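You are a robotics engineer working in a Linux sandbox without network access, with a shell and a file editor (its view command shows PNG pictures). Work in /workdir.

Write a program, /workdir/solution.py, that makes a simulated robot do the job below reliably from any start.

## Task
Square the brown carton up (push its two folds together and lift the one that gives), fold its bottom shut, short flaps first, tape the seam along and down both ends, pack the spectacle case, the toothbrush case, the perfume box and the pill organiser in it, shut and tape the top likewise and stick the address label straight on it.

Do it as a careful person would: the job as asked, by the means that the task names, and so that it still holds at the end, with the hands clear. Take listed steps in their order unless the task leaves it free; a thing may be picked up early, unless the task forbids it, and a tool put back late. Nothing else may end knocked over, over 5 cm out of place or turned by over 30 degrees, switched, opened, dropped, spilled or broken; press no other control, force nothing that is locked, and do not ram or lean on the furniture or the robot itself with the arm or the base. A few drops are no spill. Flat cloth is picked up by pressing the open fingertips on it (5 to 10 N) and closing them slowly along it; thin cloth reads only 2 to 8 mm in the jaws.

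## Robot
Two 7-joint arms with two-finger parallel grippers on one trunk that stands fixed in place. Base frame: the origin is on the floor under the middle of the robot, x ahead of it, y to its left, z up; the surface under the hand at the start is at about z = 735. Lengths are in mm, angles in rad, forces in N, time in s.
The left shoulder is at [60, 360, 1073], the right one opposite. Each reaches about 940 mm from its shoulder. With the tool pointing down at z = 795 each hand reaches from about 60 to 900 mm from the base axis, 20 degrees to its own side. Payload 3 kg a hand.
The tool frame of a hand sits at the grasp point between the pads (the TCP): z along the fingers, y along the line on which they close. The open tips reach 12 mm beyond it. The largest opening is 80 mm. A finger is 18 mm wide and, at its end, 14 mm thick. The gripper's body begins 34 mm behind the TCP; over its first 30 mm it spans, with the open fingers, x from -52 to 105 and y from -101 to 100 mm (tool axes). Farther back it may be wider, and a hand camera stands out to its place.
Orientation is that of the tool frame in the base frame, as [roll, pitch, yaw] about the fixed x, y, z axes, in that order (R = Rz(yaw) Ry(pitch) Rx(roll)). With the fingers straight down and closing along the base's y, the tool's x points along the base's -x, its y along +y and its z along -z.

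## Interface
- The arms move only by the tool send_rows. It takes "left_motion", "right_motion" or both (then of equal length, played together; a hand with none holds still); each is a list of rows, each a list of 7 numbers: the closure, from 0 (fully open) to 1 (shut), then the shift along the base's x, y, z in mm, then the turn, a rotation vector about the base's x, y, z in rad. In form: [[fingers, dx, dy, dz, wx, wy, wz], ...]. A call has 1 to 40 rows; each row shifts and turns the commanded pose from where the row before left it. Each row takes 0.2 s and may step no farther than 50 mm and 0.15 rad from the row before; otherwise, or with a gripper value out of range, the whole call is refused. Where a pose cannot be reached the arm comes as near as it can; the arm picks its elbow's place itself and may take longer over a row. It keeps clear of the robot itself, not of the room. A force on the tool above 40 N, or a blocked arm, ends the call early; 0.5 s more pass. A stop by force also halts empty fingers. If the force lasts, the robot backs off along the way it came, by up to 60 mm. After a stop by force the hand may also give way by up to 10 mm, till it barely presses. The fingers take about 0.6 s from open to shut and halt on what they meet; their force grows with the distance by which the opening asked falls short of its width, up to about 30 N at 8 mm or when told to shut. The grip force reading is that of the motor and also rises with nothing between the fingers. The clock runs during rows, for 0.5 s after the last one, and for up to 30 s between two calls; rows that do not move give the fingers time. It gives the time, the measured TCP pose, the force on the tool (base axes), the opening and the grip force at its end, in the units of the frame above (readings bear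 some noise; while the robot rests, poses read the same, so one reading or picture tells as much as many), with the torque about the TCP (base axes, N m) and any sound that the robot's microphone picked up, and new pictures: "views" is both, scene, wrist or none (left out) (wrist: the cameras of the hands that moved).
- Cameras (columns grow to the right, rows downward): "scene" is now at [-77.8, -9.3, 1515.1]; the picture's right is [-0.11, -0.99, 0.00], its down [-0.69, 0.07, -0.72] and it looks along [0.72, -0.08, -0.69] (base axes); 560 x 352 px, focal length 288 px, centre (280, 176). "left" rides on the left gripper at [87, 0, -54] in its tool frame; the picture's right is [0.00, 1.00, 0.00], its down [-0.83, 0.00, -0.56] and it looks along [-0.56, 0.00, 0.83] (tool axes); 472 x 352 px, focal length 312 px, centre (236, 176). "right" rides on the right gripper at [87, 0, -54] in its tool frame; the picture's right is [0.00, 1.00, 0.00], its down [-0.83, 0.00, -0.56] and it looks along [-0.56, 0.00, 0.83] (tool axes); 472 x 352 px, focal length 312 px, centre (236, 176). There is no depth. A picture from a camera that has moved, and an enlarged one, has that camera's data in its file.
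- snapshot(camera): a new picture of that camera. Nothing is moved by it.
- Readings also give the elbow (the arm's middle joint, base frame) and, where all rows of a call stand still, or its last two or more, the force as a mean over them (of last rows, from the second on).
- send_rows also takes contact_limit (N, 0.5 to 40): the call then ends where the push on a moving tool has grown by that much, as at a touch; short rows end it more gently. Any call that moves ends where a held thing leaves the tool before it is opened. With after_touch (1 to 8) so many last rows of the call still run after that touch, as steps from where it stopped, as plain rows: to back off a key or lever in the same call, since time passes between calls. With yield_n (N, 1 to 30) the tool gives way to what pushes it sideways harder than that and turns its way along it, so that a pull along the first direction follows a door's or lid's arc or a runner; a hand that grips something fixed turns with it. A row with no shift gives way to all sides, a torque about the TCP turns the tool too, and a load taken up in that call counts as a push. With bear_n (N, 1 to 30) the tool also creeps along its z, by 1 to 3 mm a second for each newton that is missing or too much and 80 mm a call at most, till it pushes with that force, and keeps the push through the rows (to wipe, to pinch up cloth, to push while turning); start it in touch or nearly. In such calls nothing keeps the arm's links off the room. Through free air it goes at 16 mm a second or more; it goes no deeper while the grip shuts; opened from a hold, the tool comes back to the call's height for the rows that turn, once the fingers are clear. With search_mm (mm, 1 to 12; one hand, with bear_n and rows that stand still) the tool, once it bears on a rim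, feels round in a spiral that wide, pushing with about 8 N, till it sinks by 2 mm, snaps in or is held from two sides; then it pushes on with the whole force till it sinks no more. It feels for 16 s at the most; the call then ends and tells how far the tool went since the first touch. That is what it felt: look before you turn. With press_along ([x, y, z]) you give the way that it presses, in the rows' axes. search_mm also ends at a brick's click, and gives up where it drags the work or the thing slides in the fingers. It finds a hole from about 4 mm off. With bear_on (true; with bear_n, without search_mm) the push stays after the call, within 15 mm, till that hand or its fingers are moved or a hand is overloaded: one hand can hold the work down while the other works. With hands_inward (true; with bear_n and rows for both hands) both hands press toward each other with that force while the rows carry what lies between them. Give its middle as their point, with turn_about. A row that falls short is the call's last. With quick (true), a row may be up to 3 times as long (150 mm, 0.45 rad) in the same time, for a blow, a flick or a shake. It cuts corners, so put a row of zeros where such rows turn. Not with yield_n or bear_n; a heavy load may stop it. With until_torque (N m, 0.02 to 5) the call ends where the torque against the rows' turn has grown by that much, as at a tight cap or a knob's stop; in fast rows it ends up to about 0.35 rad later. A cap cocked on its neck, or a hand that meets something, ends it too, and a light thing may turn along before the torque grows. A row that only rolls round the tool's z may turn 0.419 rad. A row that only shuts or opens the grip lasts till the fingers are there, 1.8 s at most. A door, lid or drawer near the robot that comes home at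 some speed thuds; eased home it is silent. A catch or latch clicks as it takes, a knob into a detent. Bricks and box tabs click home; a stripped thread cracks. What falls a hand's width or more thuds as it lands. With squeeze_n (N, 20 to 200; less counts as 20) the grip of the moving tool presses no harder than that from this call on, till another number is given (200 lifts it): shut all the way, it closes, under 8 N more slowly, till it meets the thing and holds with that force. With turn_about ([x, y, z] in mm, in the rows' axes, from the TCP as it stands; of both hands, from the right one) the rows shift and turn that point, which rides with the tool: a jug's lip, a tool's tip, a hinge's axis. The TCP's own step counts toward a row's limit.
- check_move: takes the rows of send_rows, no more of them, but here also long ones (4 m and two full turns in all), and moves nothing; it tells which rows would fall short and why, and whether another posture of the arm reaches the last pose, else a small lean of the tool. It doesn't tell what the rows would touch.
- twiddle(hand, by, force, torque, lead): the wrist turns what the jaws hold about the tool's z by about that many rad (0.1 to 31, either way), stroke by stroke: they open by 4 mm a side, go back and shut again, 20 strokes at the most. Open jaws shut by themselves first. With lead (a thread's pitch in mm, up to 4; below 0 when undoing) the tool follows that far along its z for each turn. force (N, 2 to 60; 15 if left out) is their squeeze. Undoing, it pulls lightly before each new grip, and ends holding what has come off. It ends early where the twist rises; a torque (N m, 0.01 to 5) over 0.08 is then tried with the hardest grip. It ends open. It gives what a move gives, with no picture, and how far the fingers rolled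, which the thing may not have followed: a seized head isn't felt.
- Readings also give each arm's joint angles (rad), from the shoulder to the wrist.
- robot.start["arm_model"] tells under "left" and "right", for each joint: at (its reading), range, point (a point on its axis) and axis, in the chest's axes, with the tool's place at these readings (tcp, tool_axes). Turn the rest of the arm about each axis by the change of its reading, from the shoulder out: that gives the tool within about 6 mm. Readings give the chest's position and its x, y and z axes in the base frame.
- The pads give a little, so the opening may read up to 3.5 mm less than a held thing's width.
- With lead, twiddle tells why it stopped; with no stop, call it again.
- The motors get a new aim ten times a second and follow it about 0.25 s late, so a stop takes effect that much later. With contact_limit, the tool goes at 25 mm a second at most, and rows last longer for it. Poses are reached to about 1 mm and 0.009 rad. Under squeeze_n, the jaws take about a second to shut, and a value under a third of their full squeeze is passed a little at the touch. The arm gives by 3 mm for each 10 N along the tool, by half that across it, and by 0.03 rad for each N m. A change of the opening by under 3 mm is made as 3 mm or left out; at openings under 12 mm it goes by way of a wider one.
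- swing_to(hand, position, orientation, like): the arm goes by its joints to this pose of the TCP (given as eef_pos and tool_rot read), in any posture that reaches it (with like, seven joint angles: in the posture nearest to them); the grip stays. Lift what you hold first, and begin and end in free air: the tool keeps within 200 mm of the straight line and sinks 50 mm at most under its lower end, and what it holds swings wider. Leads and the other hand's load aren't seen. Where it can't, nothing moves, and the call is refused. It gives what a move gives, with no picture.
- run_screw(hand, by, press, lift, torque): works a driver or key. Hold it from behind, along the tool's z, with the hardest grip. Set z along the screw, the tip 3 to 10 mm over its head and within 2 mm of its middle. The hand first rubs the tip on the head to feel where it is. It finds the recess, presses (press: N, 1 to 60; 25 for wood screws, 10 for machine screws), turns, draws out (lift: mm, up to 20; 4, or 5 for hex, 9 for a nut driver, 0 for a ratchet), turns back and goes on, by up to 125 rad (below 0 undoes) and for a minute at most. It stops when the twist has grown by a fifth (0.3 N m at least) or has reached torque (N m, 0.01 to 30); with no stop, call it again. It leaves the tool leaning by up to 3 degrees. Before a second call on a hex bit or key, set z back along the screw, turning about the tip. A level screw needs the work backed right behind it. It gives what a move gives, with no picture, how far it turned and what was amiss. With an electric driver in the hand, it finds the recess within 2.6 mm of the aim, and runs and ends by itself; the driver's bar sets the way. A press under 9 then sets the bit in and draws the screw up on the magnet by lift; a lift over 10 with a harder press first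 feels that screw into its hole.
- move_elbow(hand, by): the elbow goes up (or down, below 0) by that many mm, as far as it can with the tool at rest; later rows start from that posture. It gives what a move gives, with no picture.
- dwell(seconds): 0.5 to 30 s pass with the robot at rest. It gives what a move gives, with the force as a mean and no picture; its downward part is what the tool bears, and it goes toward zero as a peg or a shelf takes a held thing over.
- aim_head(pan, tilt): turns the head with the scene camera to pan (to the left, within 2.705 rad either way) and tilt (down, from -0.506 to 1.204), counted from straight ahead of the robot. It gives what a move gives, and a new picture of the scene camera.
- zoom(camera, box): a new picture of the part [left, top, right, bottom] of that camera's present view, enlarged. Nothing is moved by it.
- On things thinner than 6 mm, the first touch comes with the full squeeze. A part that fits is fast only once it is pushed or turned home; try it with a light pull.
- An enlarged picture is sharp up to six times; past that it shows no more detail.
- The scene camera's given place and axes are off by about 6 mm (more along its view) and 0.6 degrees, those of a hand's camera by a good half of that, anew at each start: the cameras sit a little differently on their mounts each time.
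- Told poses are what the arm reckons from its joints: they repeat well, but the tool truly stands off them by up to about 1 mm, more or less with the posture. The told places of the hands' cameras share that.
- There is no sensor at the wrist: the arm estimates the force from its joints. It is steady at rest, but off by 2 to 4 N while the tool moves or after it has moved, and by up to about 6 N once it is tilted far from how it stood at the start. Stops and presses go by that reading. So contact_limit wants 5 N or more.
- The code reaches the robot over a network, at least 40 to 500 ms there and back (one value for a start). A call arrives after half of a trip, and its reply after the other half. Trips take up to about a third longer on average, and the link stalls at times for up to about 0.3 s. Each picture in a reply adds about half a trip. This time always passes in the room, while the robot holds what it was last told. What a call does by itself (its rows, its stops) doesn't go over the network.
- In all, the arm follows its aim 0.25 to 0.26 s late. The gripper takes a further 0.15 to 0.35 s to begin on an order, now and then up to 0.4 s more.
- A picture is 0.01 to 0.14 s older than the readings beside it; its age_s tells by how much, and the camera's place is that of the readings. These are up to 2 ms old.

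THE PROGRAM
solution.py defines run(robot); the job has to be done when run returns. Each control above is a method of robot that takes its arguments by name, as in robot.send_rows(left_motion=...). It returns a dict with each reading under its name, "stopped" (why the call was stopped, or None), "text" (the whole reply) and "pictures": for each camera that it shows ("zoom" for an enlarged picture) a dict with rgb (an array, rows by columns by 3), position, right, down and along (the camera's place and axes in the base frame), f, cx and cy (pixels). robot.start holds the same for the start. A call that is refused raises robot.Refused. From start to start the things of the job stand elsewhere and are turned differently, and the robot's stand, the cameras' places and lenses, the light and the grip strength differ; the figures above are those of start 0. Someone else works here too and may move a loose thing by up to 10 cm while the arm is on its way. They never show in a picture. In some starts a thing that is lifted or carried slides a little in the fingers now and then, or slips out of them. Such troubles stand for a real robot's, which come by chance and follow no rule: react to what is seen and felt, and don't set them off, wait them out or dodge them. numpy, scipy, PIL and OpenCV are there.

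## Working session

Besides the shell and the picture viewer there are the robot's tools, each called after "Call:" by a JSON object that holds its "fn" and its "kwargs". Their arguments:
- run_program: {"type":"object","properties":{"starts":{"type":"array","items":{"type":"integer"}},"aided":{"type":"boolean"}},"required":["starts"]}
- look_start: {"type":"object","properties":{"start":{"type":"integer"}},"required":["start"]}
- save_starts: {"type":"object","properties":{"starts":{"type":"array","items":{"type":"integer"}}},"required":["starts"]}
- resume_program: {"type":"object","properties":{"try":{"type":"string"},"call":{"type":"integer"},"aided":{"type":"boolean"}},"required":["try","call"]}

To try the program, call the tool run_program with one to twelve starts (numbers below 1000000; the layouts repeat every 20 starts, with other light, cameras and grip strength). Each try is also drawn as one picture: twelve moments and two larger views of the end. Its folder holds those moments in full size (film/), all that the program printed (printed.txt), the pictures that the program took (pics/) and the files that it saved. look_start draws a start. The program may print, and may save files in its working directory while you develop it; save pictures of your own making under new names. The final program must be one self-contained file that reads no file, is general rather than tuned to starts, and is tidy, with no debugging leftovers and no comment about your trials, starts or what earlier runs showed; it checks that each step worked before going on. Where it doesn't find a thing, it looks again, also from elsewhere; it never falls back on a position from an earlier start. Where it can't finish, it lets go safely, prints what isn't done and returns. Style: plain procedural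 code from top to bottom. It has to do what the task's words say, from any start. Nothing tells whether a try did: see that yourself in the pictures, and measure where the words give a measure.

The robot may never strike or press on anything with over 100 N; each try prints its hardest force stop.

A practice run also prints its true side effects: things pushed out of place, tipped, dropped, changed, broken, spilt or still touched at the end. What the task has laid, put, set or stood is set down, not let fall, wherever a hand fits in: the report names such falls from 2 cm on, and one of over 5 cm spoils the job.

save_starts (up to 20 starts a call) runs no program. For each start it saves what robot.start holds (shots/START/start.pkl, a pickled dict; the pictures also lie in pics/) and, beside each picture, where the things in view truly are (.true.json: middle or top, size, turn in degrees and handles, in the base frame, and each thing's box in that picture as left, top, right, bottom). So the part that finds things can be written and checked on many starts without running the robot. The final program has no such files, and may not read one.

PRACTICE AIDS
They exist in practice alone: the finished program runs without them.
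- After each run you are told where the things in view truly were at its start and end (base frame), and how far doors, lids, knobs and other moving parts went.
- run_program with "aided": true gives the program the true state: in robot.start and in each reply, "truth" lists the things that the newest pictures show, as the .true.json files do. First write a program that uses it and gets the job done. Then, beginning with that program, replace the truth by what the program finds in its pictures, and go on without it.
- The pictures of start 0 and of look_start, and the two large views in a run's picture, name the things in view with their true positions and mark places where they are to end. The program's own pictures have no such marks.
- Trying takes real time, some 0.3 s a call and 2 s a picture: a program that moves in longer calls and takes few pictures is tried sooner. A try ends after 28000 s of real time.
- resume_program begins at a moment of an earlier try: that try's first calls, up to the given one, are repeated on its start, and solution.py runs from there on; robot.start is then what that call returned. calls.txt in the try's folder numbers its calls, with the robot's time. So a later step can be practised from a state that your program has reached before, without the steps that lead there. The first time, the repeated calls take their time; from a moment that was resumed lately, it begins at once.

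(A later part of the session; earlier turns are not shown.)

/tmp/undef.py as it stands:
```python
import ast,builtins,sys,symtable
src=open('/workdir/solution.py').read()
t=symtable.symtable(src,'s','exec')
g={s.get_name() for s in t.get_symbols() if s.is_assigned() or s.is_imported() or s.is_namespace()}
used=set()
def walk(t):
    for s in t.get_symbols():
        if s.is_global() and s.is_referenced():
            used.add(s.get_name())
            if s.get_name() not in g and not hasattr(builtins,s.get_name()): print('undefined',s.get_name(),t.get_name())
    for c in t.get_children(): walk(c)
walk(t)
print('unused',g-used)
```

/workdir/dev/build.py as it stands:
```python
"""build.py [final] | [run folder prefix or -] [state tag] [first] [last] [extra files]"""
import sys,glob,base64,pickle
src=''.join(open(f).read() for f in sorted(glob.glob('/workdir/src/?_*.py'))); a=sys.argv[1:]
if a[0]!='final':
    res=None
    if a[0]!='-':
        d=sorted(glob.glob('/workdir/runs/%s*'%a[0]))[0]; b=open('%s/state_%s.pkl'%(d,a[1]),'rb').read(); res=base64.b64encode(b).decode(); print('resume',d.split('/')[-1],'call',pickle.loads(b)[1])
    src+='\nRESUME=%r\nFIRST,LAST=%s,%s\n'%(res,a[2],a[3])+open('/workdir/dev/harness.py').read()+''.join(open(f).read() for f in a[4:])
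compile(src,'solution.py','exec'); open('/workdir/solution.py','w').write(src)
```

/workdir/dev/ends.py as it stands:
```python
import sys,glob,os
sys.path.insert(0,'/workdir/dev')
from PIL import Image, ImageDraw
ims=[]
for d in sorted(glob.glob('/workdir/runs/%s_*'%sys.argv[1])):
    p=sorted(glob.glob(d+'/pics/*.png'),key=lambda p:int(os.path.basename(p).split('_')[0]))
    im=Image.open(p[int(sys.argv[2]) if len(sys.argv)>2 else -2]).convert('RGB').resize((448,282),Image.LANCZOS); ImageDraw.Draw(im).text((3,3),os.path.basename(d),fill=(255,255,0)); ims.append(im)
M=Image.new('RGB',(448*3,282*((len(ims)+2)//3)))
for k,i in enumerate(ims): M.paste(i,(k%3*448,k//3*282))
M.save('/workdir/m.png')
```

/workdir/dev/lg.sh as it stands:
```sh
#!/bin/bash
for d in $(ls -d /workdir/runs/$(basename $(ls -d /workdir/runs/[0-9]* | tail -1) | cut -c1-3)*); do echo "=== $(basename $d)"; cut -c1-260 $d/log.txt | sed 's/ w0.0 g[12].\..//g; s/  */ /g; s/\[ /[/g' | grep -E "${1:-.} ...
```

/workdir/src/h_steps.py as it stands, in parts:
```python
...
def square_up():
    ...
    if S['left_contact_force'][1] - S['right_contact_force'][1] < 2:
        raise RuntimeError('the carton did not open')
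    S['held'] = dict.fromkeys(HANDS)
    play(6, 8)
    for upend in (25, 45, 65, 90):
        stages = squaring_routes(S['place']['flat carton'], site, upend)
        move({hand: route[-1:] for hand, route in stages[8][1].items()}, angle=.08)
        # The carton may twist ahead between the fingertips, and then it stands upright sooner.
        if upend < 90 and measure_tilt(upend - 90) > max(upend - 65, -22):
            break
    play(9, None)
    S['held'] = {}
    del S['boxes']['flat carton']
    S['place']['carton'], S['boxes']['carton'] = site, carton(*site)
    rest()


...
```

Call:
{"fn": "run_program", "kwargs": {"starts": [146,69,96,98,137,131], "aided": true}}

```text
start 146: the program ran to its end; ended at 99 s after 66 calls; force stops 0; side effects: none; picture: runs/157_start146/film.png
truly, at the start (base frame, mm): brown carton middle [702.0, -13.0, 737.0], turned -76.0 degrees; spectacle case middle [710.0, 220.0, 752.0], turned -112.0 degrees; brown carton inside top [658.0, -24.0, 823.0], turned -76.0 degrees; toothbrush case middle [742.0, -467.0, 748.0], turned -99.0 degrees; perfume box middle [781.0, 355.0, 753.0], turned -163.0 degrees; pill organiser middle [658.0, -460.0, 746.0], turned 71.0 degrees; address label middle [888.0, 249.0, 810.0], turned -80.0 degrees; brown carton back bottom flap middle [652.0, -200.0, 747.0], turned to 0.0 degrees (shut 90.0, open 0.0); brown carton back wall middle [743.0, -178.0, 747.0], turned to 178.0 degrees (shut 90.0, open 0.0); brown carton back top flap middle [834.0, -155.0, 747.0], turned to 0.0 degrees (shut 90.0, open 0.0); brown carton left bottom flap middle [606.0, -1.0, 744.0], turned to 0.0 degrees (shut 90.0, open 0.0); brown carton front bottom flap middle [611.0, -36.0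, 737.0], turned to 0.0 degrees (shut 90.0, open 0.0); brown carton left wall middle [693.0, 21.0, 744.0], turned to 2.0 degrees (shut 90.0, open 0.0); red tape gun middle [915.0, -475.0, 764.0], turned -95.0 degrees; brown carton left top flap middle [780.0, 43.0, 744.0], turned to 0.0 degrees (shut 90.0, open 0.0)
truly, at the end (base frame, mm): brown carton middle [629.0, -35.0, 871.0], turned -115.0 degrees; spectacle case middle [710.0, 220.0, 752.0], turned -112.0 degrees; brown carton inside top [708.0, -72.0, 916.0], turned -115.0 degrees; toothbrush case middle [742.0, -467.0, 748.0], turned -99.0 degrees; perfume box middle [781.0, 355.0, 753.0], turned -163.0 degrees; pill organiser middle [658.0, -460.0, 746.0], turned 71.0 degrees; address label middle [888.0, 249.0, 810.0], turned -80.0 degrees
truly, parts that move: brown carton back bottom flap turns from 90 (shut) to 0 (open) degrees: 0 at the start, 0 to 0 on the way, 0 at the end; brown carton back wall turns from 90 (shut) to 0 (open) degrees: 178 at the start, 50.5 to 178 on the way, 88.3 at the end; brown carton back top flap turns from 90 (shut) to 0 (open) degrees: 0 at the start, 0 to 0 on the way, -0 at the end; brown carton left bottom flap turns from 90 (shut) to 0 (open) degrees: 0 at the start, 0 to 0 on the way, 0 at the end; brown carton front bottom flap turns from 90 (shut) to 0 (open) degrees: 0 at the start, 0 to 0 on the way, 0 at the end; brown carton left wall turns from 90 (shut) to 0 (open) degrees: 2 at the start, 2 to 129.5 on the way, 91.7 at the end; brown carton left top flap turns from 90 (shut) to 0 (open) degrees: 0 at the start, 0 to 0 on the way, 0 at the end; brown carton front top flap turns from 90 (shut) to 0 (open) degrees: 0 at the start, 0 to 0 on the way, 0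 at the end

start 69: the program ran to its end; ended at 129 s after 66 calls; force stops 0; side effects: none; picture: runs/157_start69/film.png
truly, at the start (base frame, mm): spectacle case middle [595.0, 297.0, 752.0], turned -89.0 degrees; brown carton inside top [692.0, 53.0, 823.0], turned -90.0 degrees; toothbrush case middle [692.0, -372.0, 748.0], turned -92.0 degrees; perfume box middle [735.0, 301.0, 753.0], turned 102.0 degrees; pill organiser middle [617.0, -357.0, 746.0], turned -93.0 degrees; address label middle [837.0, 313.0, 810.0], turned -90.0 degrees; brown carton back bottom flap middle [643.0, -117.0, 747.0], turned to 0.0 degrees (shut 90.0, open 0.0); brown carton back wall middle [737.0, -117.0, 747.0], turned to 178.0 degrees (shut 90.0, open 0.0); brown carton back top flap middle [831.0, -117.0, 747.0], turned to 0.0 degrees (shut 90.0, open 0.0); brown carton front bottom flap middle [643.0, 53.0, 737.0], turned to 0.0 degrees (shut 90.0, open 0.0); brown carton left bottom flap middle [647.0, 88.0, 744.0], turned to 0.0 degrees (shut 90.0, open 0.0); brown carton left wall middle [737.0, 88.0, 744.0], turned to 2.0 degrees (shut 90.0, open 0.0); red tape gun middle [846.0, -396.0, 764.0], turned -80.0 degrees; brown carton front top flap middle [831.0, 53.0, 737.0], turned to 0.0 degrees (shut 90.0, open 0.0)
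truly, at the end (base frame, mm): brown carton middle [617.0, 45.0, 871.0], turned -124.0 degrees; spectacle case middle [595.0, 297.0, 752.0], turned -89.0 degrees; brown carton inside top [689.0, -3.0, 916.0], turned -124.0 degrees; toothbrush case middle [692.0, -372.0, 748.0], turned -92.0 degrees; perfume box middle [735.0, 301.0, 753.0], turned 102.0 degrees; pill organiser middle [617.0, -357.0, 746.0], turned -93.0 degrees; address label middle [837.0, 313.0, 810.0], turned -90.0 degrees
truly, parts that move: brown carton back bottom flap turns from 90 (shut) to 0 (open) degrees: 0 at the start, 0 to 0 on the way, 0 at the end; brown carton back wall turns from 90 (shut) to 0 (open) degrees: 178 at the start, 51.4 to 178 on the way, 90.6 at the end; brown carton back top flap turns from 90 (shut) to 0 (open) degrees: 0 at the start, 0 to 0.1 on the way, 0.1 at the end; brown carton front bottom flap turns from 90 (shut) to 0 (open) degrees: 0 at the start, 0 to 0 on the way, -0 at the end; brown carton left bottom flap turns from 90 (shut) to 0 (open) degrees: 0 at the start, 0 to 0 on the way, 0 at the end; brown carton left wall turns from 90 (shut) to 0 (open) degrees: 2 at the start, 2 to 128.6 on the way, 89.4 at the end; brown carton front top flap turns from 90 (shut) to 0 (open) degrees: 0 at the start, -0.1 to 0 on the way, -0.1 at the end; brown carton left top flap turns from 90 (shut) to 0 (open) degrees: 0 at the start, 0 to 0 on the way, 0 at the end

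start 96: the program ran to its end; ended at 126 s after 66 calls; force stops 0; side effects: none; picture: runs/157_start96/film.png
truly, at the start (base frame, mm): brown carton middle [737.0, 53.0, 737.0], turned -90.0 degrees; spectacle case middle [622.0, 313.0, 752.0], turned -88.0 degrees; brown carton inside top [692.0, 53.0, 823.0], turned -90.0 degrees; toothbrush case middle [692.0, -372.0, 748.0], turned -92.0 degrees; perfume box middle [729.0, 304.0, 753.0], turned 129.0 degrees; pill organiser middle [603.0, -428.0, 746.0], turned 126.0 degrees; address label middle [837.0, 313.0, 810.0], turned -90.0 degrees; brown carton back bottom flap middle [643.0, -117.0, 747.0], turned to 0.0 degrees (shut 90.0, open 0.0); brown carton right bottom flap middle [647.0, -152.0, 740.0], turned to -0.0 degrees (shut 90.0, open 0.0); label feeder middle [863.0, 313.0, 772.0], turned -90.0 degrees; brown carton back wall middle [737.0, -117.0, 747.0], turned to 178.0 degrees (shut 90.0, open 0.0); brown carton left bottom flap middle [647.0, 88.0, 744.0], turned to 0.0 degrees (shut 90.0, open 0.0); brown carton left wall middle [737.0, 88.0, 744.0], turned to 2.0 degrees (shut 90.0, open 0.0); brown carton front bottom flap middle [643.0, 53.0, 737.0], turned to 0.0 degrees (shut 90.0, open 0.0)
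truly, at the end (base frame, mm): brown carton middle [604.0, 16.0, 871.0], turned -117.0 degrees; spectacle case middle [622.0, 313.0, 752.0], turned -88.0 degrees; brown carton inside top [682.0, -22.0, 916.0], turned -117.0 degrees; toothbrush case middle [692.0, -372.0, 748.0], turned -92.0 degrees; perfume box middle [729.0, 304.0, 753.0], turned 129.0 degrees; pill organiser middle [603.0, -428.0, 746.0], turned 126.0 degrees; address label middle [837.0, 313.0, 810.0], turned -90.0 degrees
truly, parts that move: brown carton back bottom flap turns from 90 (shut) to 0 (open) degrees: 0 at the start, 0 to 0 on the way, 0 at the end; brown carton right bottom flap turns from 90 (shut) to 0 (open) degrees: -0 at the start, -0 to -0 on the way, -0 at the end; brown carton back wall turns from 90 (shut) to 0 (open) degrees: 178 at the start, 50.8 to 178 on the way, 86.9 at the end; brown carton left bottom flap turns from 90 (shut) to 0 (open) degrees: 0 at the start, 0 to 0 on the way, 0 at the end; brown carton left wall turns from 90 (shut) to 0 (open) degrees: 2 at the start, 2 to 129.2 on the way, 93.1 at the end; brown carton front bottom flap turns from 90 (shut) to 0 (open) degrees: 0 at the start, 0 to 0 on the way, 0 at the end; brown carton left top flap turns from 90 (shut) to 0 (open) degrees: 0 at the start, 0 to 0 on the way, 0 at the end; brown carton front top flap turns from 90 (shut) to 0 (open) degrees: 0 at the start, 0 to 0 on the way, 0 at the end

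start 98: the program ran to its end; ended at 111 s after 66 calls; force stops 0; side effects: none; picture: runs/157_start98/film.png
truly, at the start (base frame, mm): brown carton middle [684.0, 21.0, 737.0], turned -76.0 degrees; spectacle case middle [659.0, 221.0, 752.0], turned -175.0 degrees; brown carton inside top [640.0, 10.0, 823.0], turned -76.0 degrees; toothbrush case middle [705.0, -421.0, 748.0], turned 69.0 degrees; perfume box middle [638.0, 381.0, 753.0], turned 96.0 degrees; pill organiser middle [597.0, -389.0, 746.0], turned -77.0 degrees; address label middle [840.0, 323.0, 810.0], turned -104.0 degrees; brown carton back bottom flap middle [635.0, -167.0, 747.0], turned to 0.0 degrees (shut 90.0, open 0.0); brown carton back wall middle [726.0, -143.0, 747.0], turned to 178.0 degrees (shut 90.0, open 0.0); brown carton front bottom flap middle [593.0, -2.0, 737.0], turned to 0.0 degrees (shut 90.0, open 0.0); brown carton left bottom flap middle [588.0, 33.0, 744.0], turned to 0.0 degrees (shut 90.0, open 0.0); brown carton left wall middle [675.0, 55.0, 744.0], turned to 2.0 degrees (shut 90.0, open 0.0); brown carton back top flap middle [817.0, -120.0, 747.0], turned to 0.0 degrees (shut 90.0, open 0.0); label feeder middle [865.0, 317.0, 772.0], turned -104.0 degrees; brown carton left top flap middle [762.0, 77.0, 744.0], turned to 0.0 degrees (shut 90.0, open 0.0); brown carton front top flap middle [775.0, 44.0, 737.0], turned to 0.0 degrees (shut 90.0, open 0.0)
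truly, at the end (base frame, mm): brown carton middle [604.0, 9.0, 871.0], turned -116.0 degrees; spectacle case middle [659.0, 221.0, 752.0], turned -175.0 degrees; brown carton inside top [682.0, -29.0, 916.0], turned -116.0 degrees; toothbrush case middle [705.0, -421.0, 748.0], turned 69.0 degrees; perfume box middle [638.0, 381.0, 753.0], turned 96.0 degrees; pill organiser middle [597.0, -389.0, 746.0], turned -77.0 degrees; address label middle [840.0, 323.0, 810.0], turned -104.0 degrees
truly, parts that move: brown carton back bottom flap turns from 90 (shut) to 0 (open) degrees: 0 at the start, 0 to 0 on the way, 0 at the end; brown carton back wall turns from 90 (shut) to 0 (open) degrees: 178 at the start, 50.6 to 178 on the way, 87.8 at the end; brown carton front bottom flap turns from 90 (shut) to 0 (open) degrees: 0 at the start, 0 to 0 on the way, 0 at the end; brown carton left bottom flap turns from 90 (shut) to 0 (open) degrees: 0 at the start, 0 to 0 on the way, 0 at the end; brown carton left wall turns from 90 (shut) to 0 (open) degrees: 2 at the start, 2 to 129.4 on the way, 92.2 at the end; brown carton back top flap turns from 90 (shut) to 0 (open) degrees: 0 at the start, 0 to 0 on the way, 0 at the end; brown carton left top flap turns from 90 (shut) to 0 (open) degrees: 0 at the start, 0 to 0 on the way, 0 at the end; brown carton front top flap turns from 90 (shut) to 0 (open) degrees: 0 at the start, 0 to 0 on the way, 0 at the end

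start 137: the program ran to its end; ended at 164 s after 90 calls; force stops 0; side effects: none; picture: runs/157_start137/film.png
truly, at the start (base frame, mm): brown carton middle [671.0, 37.0, 737.0], turned -75.0 degrees; spectacle case middle [600.0, 315.0, 752.0], turned -87.0 degrees; brown carton inside top [628.0, 25.0, 823.0], turned -75.0 degrees; toothbrush case middle [694.0, -362.0, 748.0], turned -98.0 degrees; perfume box middle [745.0, 358.0, 753.0], turned -38.0 degrees; pill organiser middle [601.0, -351.0, 746.0], turned -98.0 degrees; address label middle [886.0, 332.0, 810.0], turned -92.0 degrees; brown carton back bottom flap middle [623.0, -151.0, 747.0], turned to 0.0 degrees (shut 90.0, open 0.0); brown carton back wall middle [714.0, -128.0, 747.0], turned to 178.0 degrees (shut 90.0, open 0.0); brown carton back top flap middle [805.0, -104.0, 747.0], turned to 0.0 degrees (shut 90.0, open 0.0); brown carton front bottom flap middle [580.0, 13.0, 737.0], turned to 0.0 degrees (shut 90.0, open 0.0); brown carton left bottom flap middle [575.0, 48.0, 744.0], turned to 0.0 degrees (shut 90.0, open 0.0); brown carton left wall middle [662.0, 71.0, 744.0], turned to 2.0 degrees (shut 90.0, open 0.0); brown carton front top flap middle [762.0, 61.0, 737.0], turned to 0.0 degrees (shut 90.0, open 0.0); brown carton left top flap middle [749.0, 94.0, 744.0], turned to 0.0 degrees (shut 90.0, open 0.0); red tape gun middle [871.0, -427.0, 764.0], turned -81.0 degrees
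truly, at the end (base frame, mm): brown carton middle [607.0, 8.0, 871.0], turned -114.0 degrees; spectacle case middle [600.0, 315.0, 752.0], turned -87.0 degrees; brown carton inside top [686.0, -27.0, 916.0], turned -114.0 degrees; toothbrush case middle [695.0, -393.0, 748.0], turned -98.0 degrees; perfume box middle [745.0, 358.0, 753.0], turned -38.0 degrees; pill organiser middle [601.0, -351.0, 746.0], turned -98.0 degrees; address label middle [886.0, 332.0, 810.0], turned -92.0 degrees
truly, parts that move: brown carton back bottom flap turns from 90 (shut) to 0 (open) degrees: 0 at the start, 0 to 0 on the way, 0 at the end; brown carton back wall turns from 90 (shut) to 0 (open) degrees: 178 at the start, 76.7 to 178 on the way, 92.8 at the end; brown carton back top flap turns from 90 (shut) to 0 (open) degrees: 0 at the start, 0 to 0 on the way, 0 at the end; brown carton front bottom flap turns from 90 (shut) to 0 (open) degrees: 0 at the start, 0 to 0 on the way, 0 at the end; brown carton left bottom flap turns from 90 (shut) to 0 (open) degrees: 0 at the start, 0 to 0 on the way, 0 at the end; brown carton left wall turns from 90 (shut) to 0 (open) degrees: 2 at the start, 2 to 103.3 on the way, 87.2 at the end; brown carton front top flap turns from 90 (shut) to 0 (open) degrees: 0 at the start, 0 to 1.4 on the way, 1.2 at the end; brown carton left top flap turns from 90 (shut) to 0 (open) degrees: 0 at the start, 0 to 0 on the way, 0 at the end

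start 131: the program ran to its end; ended at 177 s after 99 calls; force stops 0; side effects: none; picture: runs/157_start131/film.png
truly, at the start (base frame, mm): brown carton middle [681.0, 51.0, 737.0], turned -87.0 degrees; spectacle case middle [734.0, 364.0, 752.0], turned 178.0 degrees; brown carton inside top [637.0, 49.0, 823.0], turned -87.0 degrees; toothbrush case middle [699.0, -358.0, 748.0], turned -94.0 degrees; perfume box middle [700.0, 249.0, 753.0], turned -137.0 degrees; pill organiser middle [641.0, -369.0, 746.0], turned -93.0 degrees; address label middle [870.0, 265.0, 810.0], turned -78.0 degrees; brown carton back bottom flap middle [597.0, -124.0, 747.0], turned to 0.0 degrees (shut 90.0, open 0.0); brown carton left bottom flap middle [589.0, 81.0, 744.0], turned to 0.0 degrees (shut 90.0, open 0.0); brown carton left wall middle [679.0, 86.0, 744.0], turned to 2.0 degrees (shut 90.0, open 0.0); brown carton back wall middle [691.0, -118.0, 747.0], turned to 178.0 degrees (shut 90.0, open 0.0); brown carton left top flap middle [769.0, 92.0, 744.0], turned to 0.0 degrees (shut 90.0, open 0.0); brown carton front bottom flap middle [588.0, 46.0, 737.0], turned to 0.0 degrees (shut 90.0, open 0.0); label feeder middle [895.0, 270.0, 772.0], turned -78.0 degrees; brown carton back top flap middle [785.0, -113.0, 747.0], turned to 0.0 degrees (shut 90.0, open 0.0); brown carton front top flap middle [775.0, 57.0, 737.0], turned to 0.0 degrees (shut 90.0, open 0.0)
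truly, at the end (base frame, mm): brown carton middle [603.0, 16.0, 871.0], turned -116.0 degrees; spectacle case middle [734.0, 364.0, 752.0], turned 178.0 degrees; brown carton inside top [681.0, -21.0, 916.0], turned -116.0 degrees; toothbrush case middle [689.0, -443.0, 748.0], turned -94.0 degrees; perfume box middle [740.0, 260.0, 753.0], turned -136.0 degrees; pill organiser middle [641.0, -369.0, 746.0], turned -93.0 degrees; address label middle [870.0, 265.0, 810.0], turned -78.0 degrees
truly, parts that move: brown carton back bottom flap turns from 90 (shut) to 0 (open) degrees: 0 at the start, 0 to 0 on the way, 0 at the end; brown carton left bottom flap turns from 90 (shut) to 0 (open) degrees: 0 at the start, 0 to 0 on the way, 0 at the end; brown carton left wall turns from 90 (shut) to 0 (open) degrees: 2 at the start, 2 to 128.9 on the way, 92.1 at the end; brown carton back wall turns from 90 (shut) to 0 (open) degrees: 178 at the start, 51.1 to 178 on the way, 87.9 at the end; brown carton left top flap turns from 90 (shut) to 0 (open) degrees: 0 at the start, 0 to 0 on the way, 0 at the end; brown carton front bottom flap turns from 90 (shut) to 0 (open) degrees: 0 at the start, 0 to 0 on the way, 0 at the end; brown carton back top flap turns from 90 (shut) to 0 (open) degrees: 0 at the start, 0 to 0 on the way, -0 at the end; brown carton front top flap turns from 90 (shut) to 0 (open) degrees: 0 at the start, 0 to 0 on the way, 0 at the end
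```

```bash
cd /workdir && dev/lg.sh 'TILT|FAIL|PRINT|SLIDE|WALL|\] carton'
```

```text
=== 157_start131
[87] TILT -64 true 43 [(-63, 0.91), (-22, 0.44), (30, 0.17)]
[89] TILT -44 true 56 [(-44, 0.85), (-44, 0.85), (39, 0.11)]
[91] TILT -26 true 71 [(-25, 0.66), (-25, 0.66), (-25, 0.66)]
[99] carton [683.2 -18.3 63.7 -1.2 -0.2 -2. -0.3 -3.1] err [2.3 3.7 -0.3] [0.92] 
=== 157_start137
[71] TILT -21 true 77 [(-84, 0.27), (-21, 0.95), (-21, 0.95)]
[78] carton [676.5 -31. 58.6 0.4 1.6 -0.6 0.8 19.2] err [-17.9 -22.3 -0.4] [0.93] 
[83] carton [675.6 -31. 58.7 -0.1 0.8 0.3 0.7 19.1] err [-18.8 -22.3 -0.3] [0.93] ba=0 fr=0 le=0 ri=-0
[90] carton [685.4 -30.9 66.3 0.1 0.8 -2.2 0.1 2.2] err [-0.8 -3.6 0.3] [0.93] 
=== 157_start146
[54] TILT -63 true 44 [(-63, 0.8), (-63, 0.8), (29, 0.07)]
[56] TILT -44 true 56 [(-44, 0.79), (-44, 0.79), (37, 0.05)]
[58] TILT -26 true 71 [(-25, 0.7), (-25, 0.7), (-25, 0.7)]
[66] carton [708.2 -71.2 64.5 -1.2 -0. -0. -0.3 -2.7] err [0.6 0.5 -0.5] [0.95] 
=== 157_start69
[54] TILT -54 true 51 [(-54, 0.96), (-54, 0.96), (18, 0.16)]
[56] TILT -31 true 67 [(-31, 0.75), (-31, 0.75), (-31, 0.75)]
[58] TILT -1 true 88 [(0, 0.67), (0, 0.69), (0, 0.66)]
[66] carton [687. -3.9 55.4 -1.3 -0.1 0.3 -0.6 -0.6] err [-1.9 -0.4 -0.6] [0.92] 
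=== 157_start96
[54] TILT -63 true 44 [(-62, 0.9), (-24, 0.46), (15, 0.21)]
[56] TILT -43 true 57 [(-43, 0.55), (-43, 0.55), (37, 0.1)]
[58] TILT -24 true 73 [(-24, 0.7), (-24, 0.7), (-24, 0.68)]
[66] carton [682.7 -18. 62.9 -1.8 -0.2 -2.3 -0.3 -4.1] err [1.4 5.4 -0.1] [0.92] 
=== 157_start98
[54] TILT -63 true 43 [(-63, 0.89), (-21, 0.39), (20, 0.17)]
[56] TILT -44 true 56 [(-44, 0.74), (-44, 0.74), (37, 0.11)]
[58] TILT -26 true 71 [(-25, 0.72), (-25, 0.72), (-25, 0.72)]
[66] carton [684.4 -25.2 64.2 -1.2 -0.3 -2.5 -0.1 -3. ] err [2.4 3.8 0.2] [0.97] 
```

```bash
cd /workdir && sed -i 's/max(upend - 65, -22)/max(upend - 78, -22)/' src/h_steps.py && sed -n '1,500p' runs/148_start143/calls.txt | awk '{c=$4; sub("send_rows","R",c); sub("swing_to","S",c); sub("snapshot","P",c); sub("zoom","Z",c); printf "%s", c; if(NR%50==0) printf " %d %ds\n", NR, $2}'; echo;  sed -n '1,500p' runs/148_start136/calls.txt | awk '{c=$4; sub("send_rows","R",c); sub("swing_to","S",c); sub("snapshot","P",c); sub("zoom","Z",c); printf "%s", c; if(NR%50==0) printf " %d %ds\n", NR, $2}'
```

```text
SSaim_headSSPZSRRPRPRPSSRRPRPRPSZPZPZPZPZPZPZZSRZPRRRRRRR 50 79s
RRZPSSRSRZPPRRRRRRRRRRRRRSSZZSRSRZRSSZZSRZRRRRRSZS 100 204s
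RSRZRRRRRRRRRRRRRRRRZSRRRSZRSRZPRRPRRSSSSRRPRPRRRR 150 323s
RRRRRRRRRRRRRRRRRRRRPSSSSSRRRRRRZPSSZZSRPSSRPSZZZZ 200 433s
ZZZZSRSRZRRRRRRRRSSZZSRSRZRRSSZZSRZPRRRRSSSRRRRRSR 250 556s
PSZSRZPRRRRSSSRRRRRSRPSZSRZPRRRRSSSRRRRRRPSZSRZPRR 300 667s
RRSSSRRRRRSRPSZSRZRRRRRSZSRSRZRRRRRRRRRRRRRRRRZSRR 350 797s
RSZRSRZPRRPRRSSSSSRRPRPRRRRRRRRRRRRRRRRRRRRRRRRRSS 400 911s
SSSRRRRRRRRSZZRZZSRZPRRPRRSSSSSRRPRPRRRRRRRRRRRRRR 450 1024s
RRRRRRRRRPSSSSSRRRRRRZPSSZZSRPSSRPSSRZPSRZPRRRRRZS 500 1142s

SSaim_headPZSRRPRPRPSSRRPRPRPSZPZPZPZPZPZPZZSRSRZPPRRRRRR 50 60s
RRRRRRRSSZZSRSRZRSSZZSRZRRRRRSZSRSRZRRRRRRRRRRRRRR 100 179s
RRZSRRRSZRSRZPRRPRRSSSSRRPRPRRRRRRRRRRRRRRRRRRRRRR 150 277s
RRRRPSSSSRRRRRRZPSSZZSRPSSRPSZZZZZZZZSRSRZRRRRRRRR 200 370s
SSZZSRSRZRRSSZZSRZPRRSZZZZZZSRZPRRRRRSSRZPSRZPRRRR 250 462s
SSRRRRRSRPSZSRZPRRRRSSSSRRRRRSRPSZSRZPRRRRSSSRRRRR 300 562s
RPSZSSRZPRRRRSSSSRRRRRSRPSZSRZRRRRRSZSRSRZRRRRRRRR 350 672s
RRRRRRRRZSRRRSZRSRZPRRPRRSSSSSRRPRPRRRRRRRRRRRRRRR 400 763s
RRRRRRRRRRRPSSSSSRRRRRRZPSSZZSRPSSRPSSRZPRRRRRZSRS 450 870s
RRRRRRRRSSZZZZSRRRRRRRRRRRRRRRRRRRRRRRRRRRRRRRRRRR 500 958s
```

```bash
cd /workdir && python3 dev/build.py final && python3 /tmp/undef.py; python3 dev/ends.py 148
```

```text
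unused {'run', 'pack'}
```

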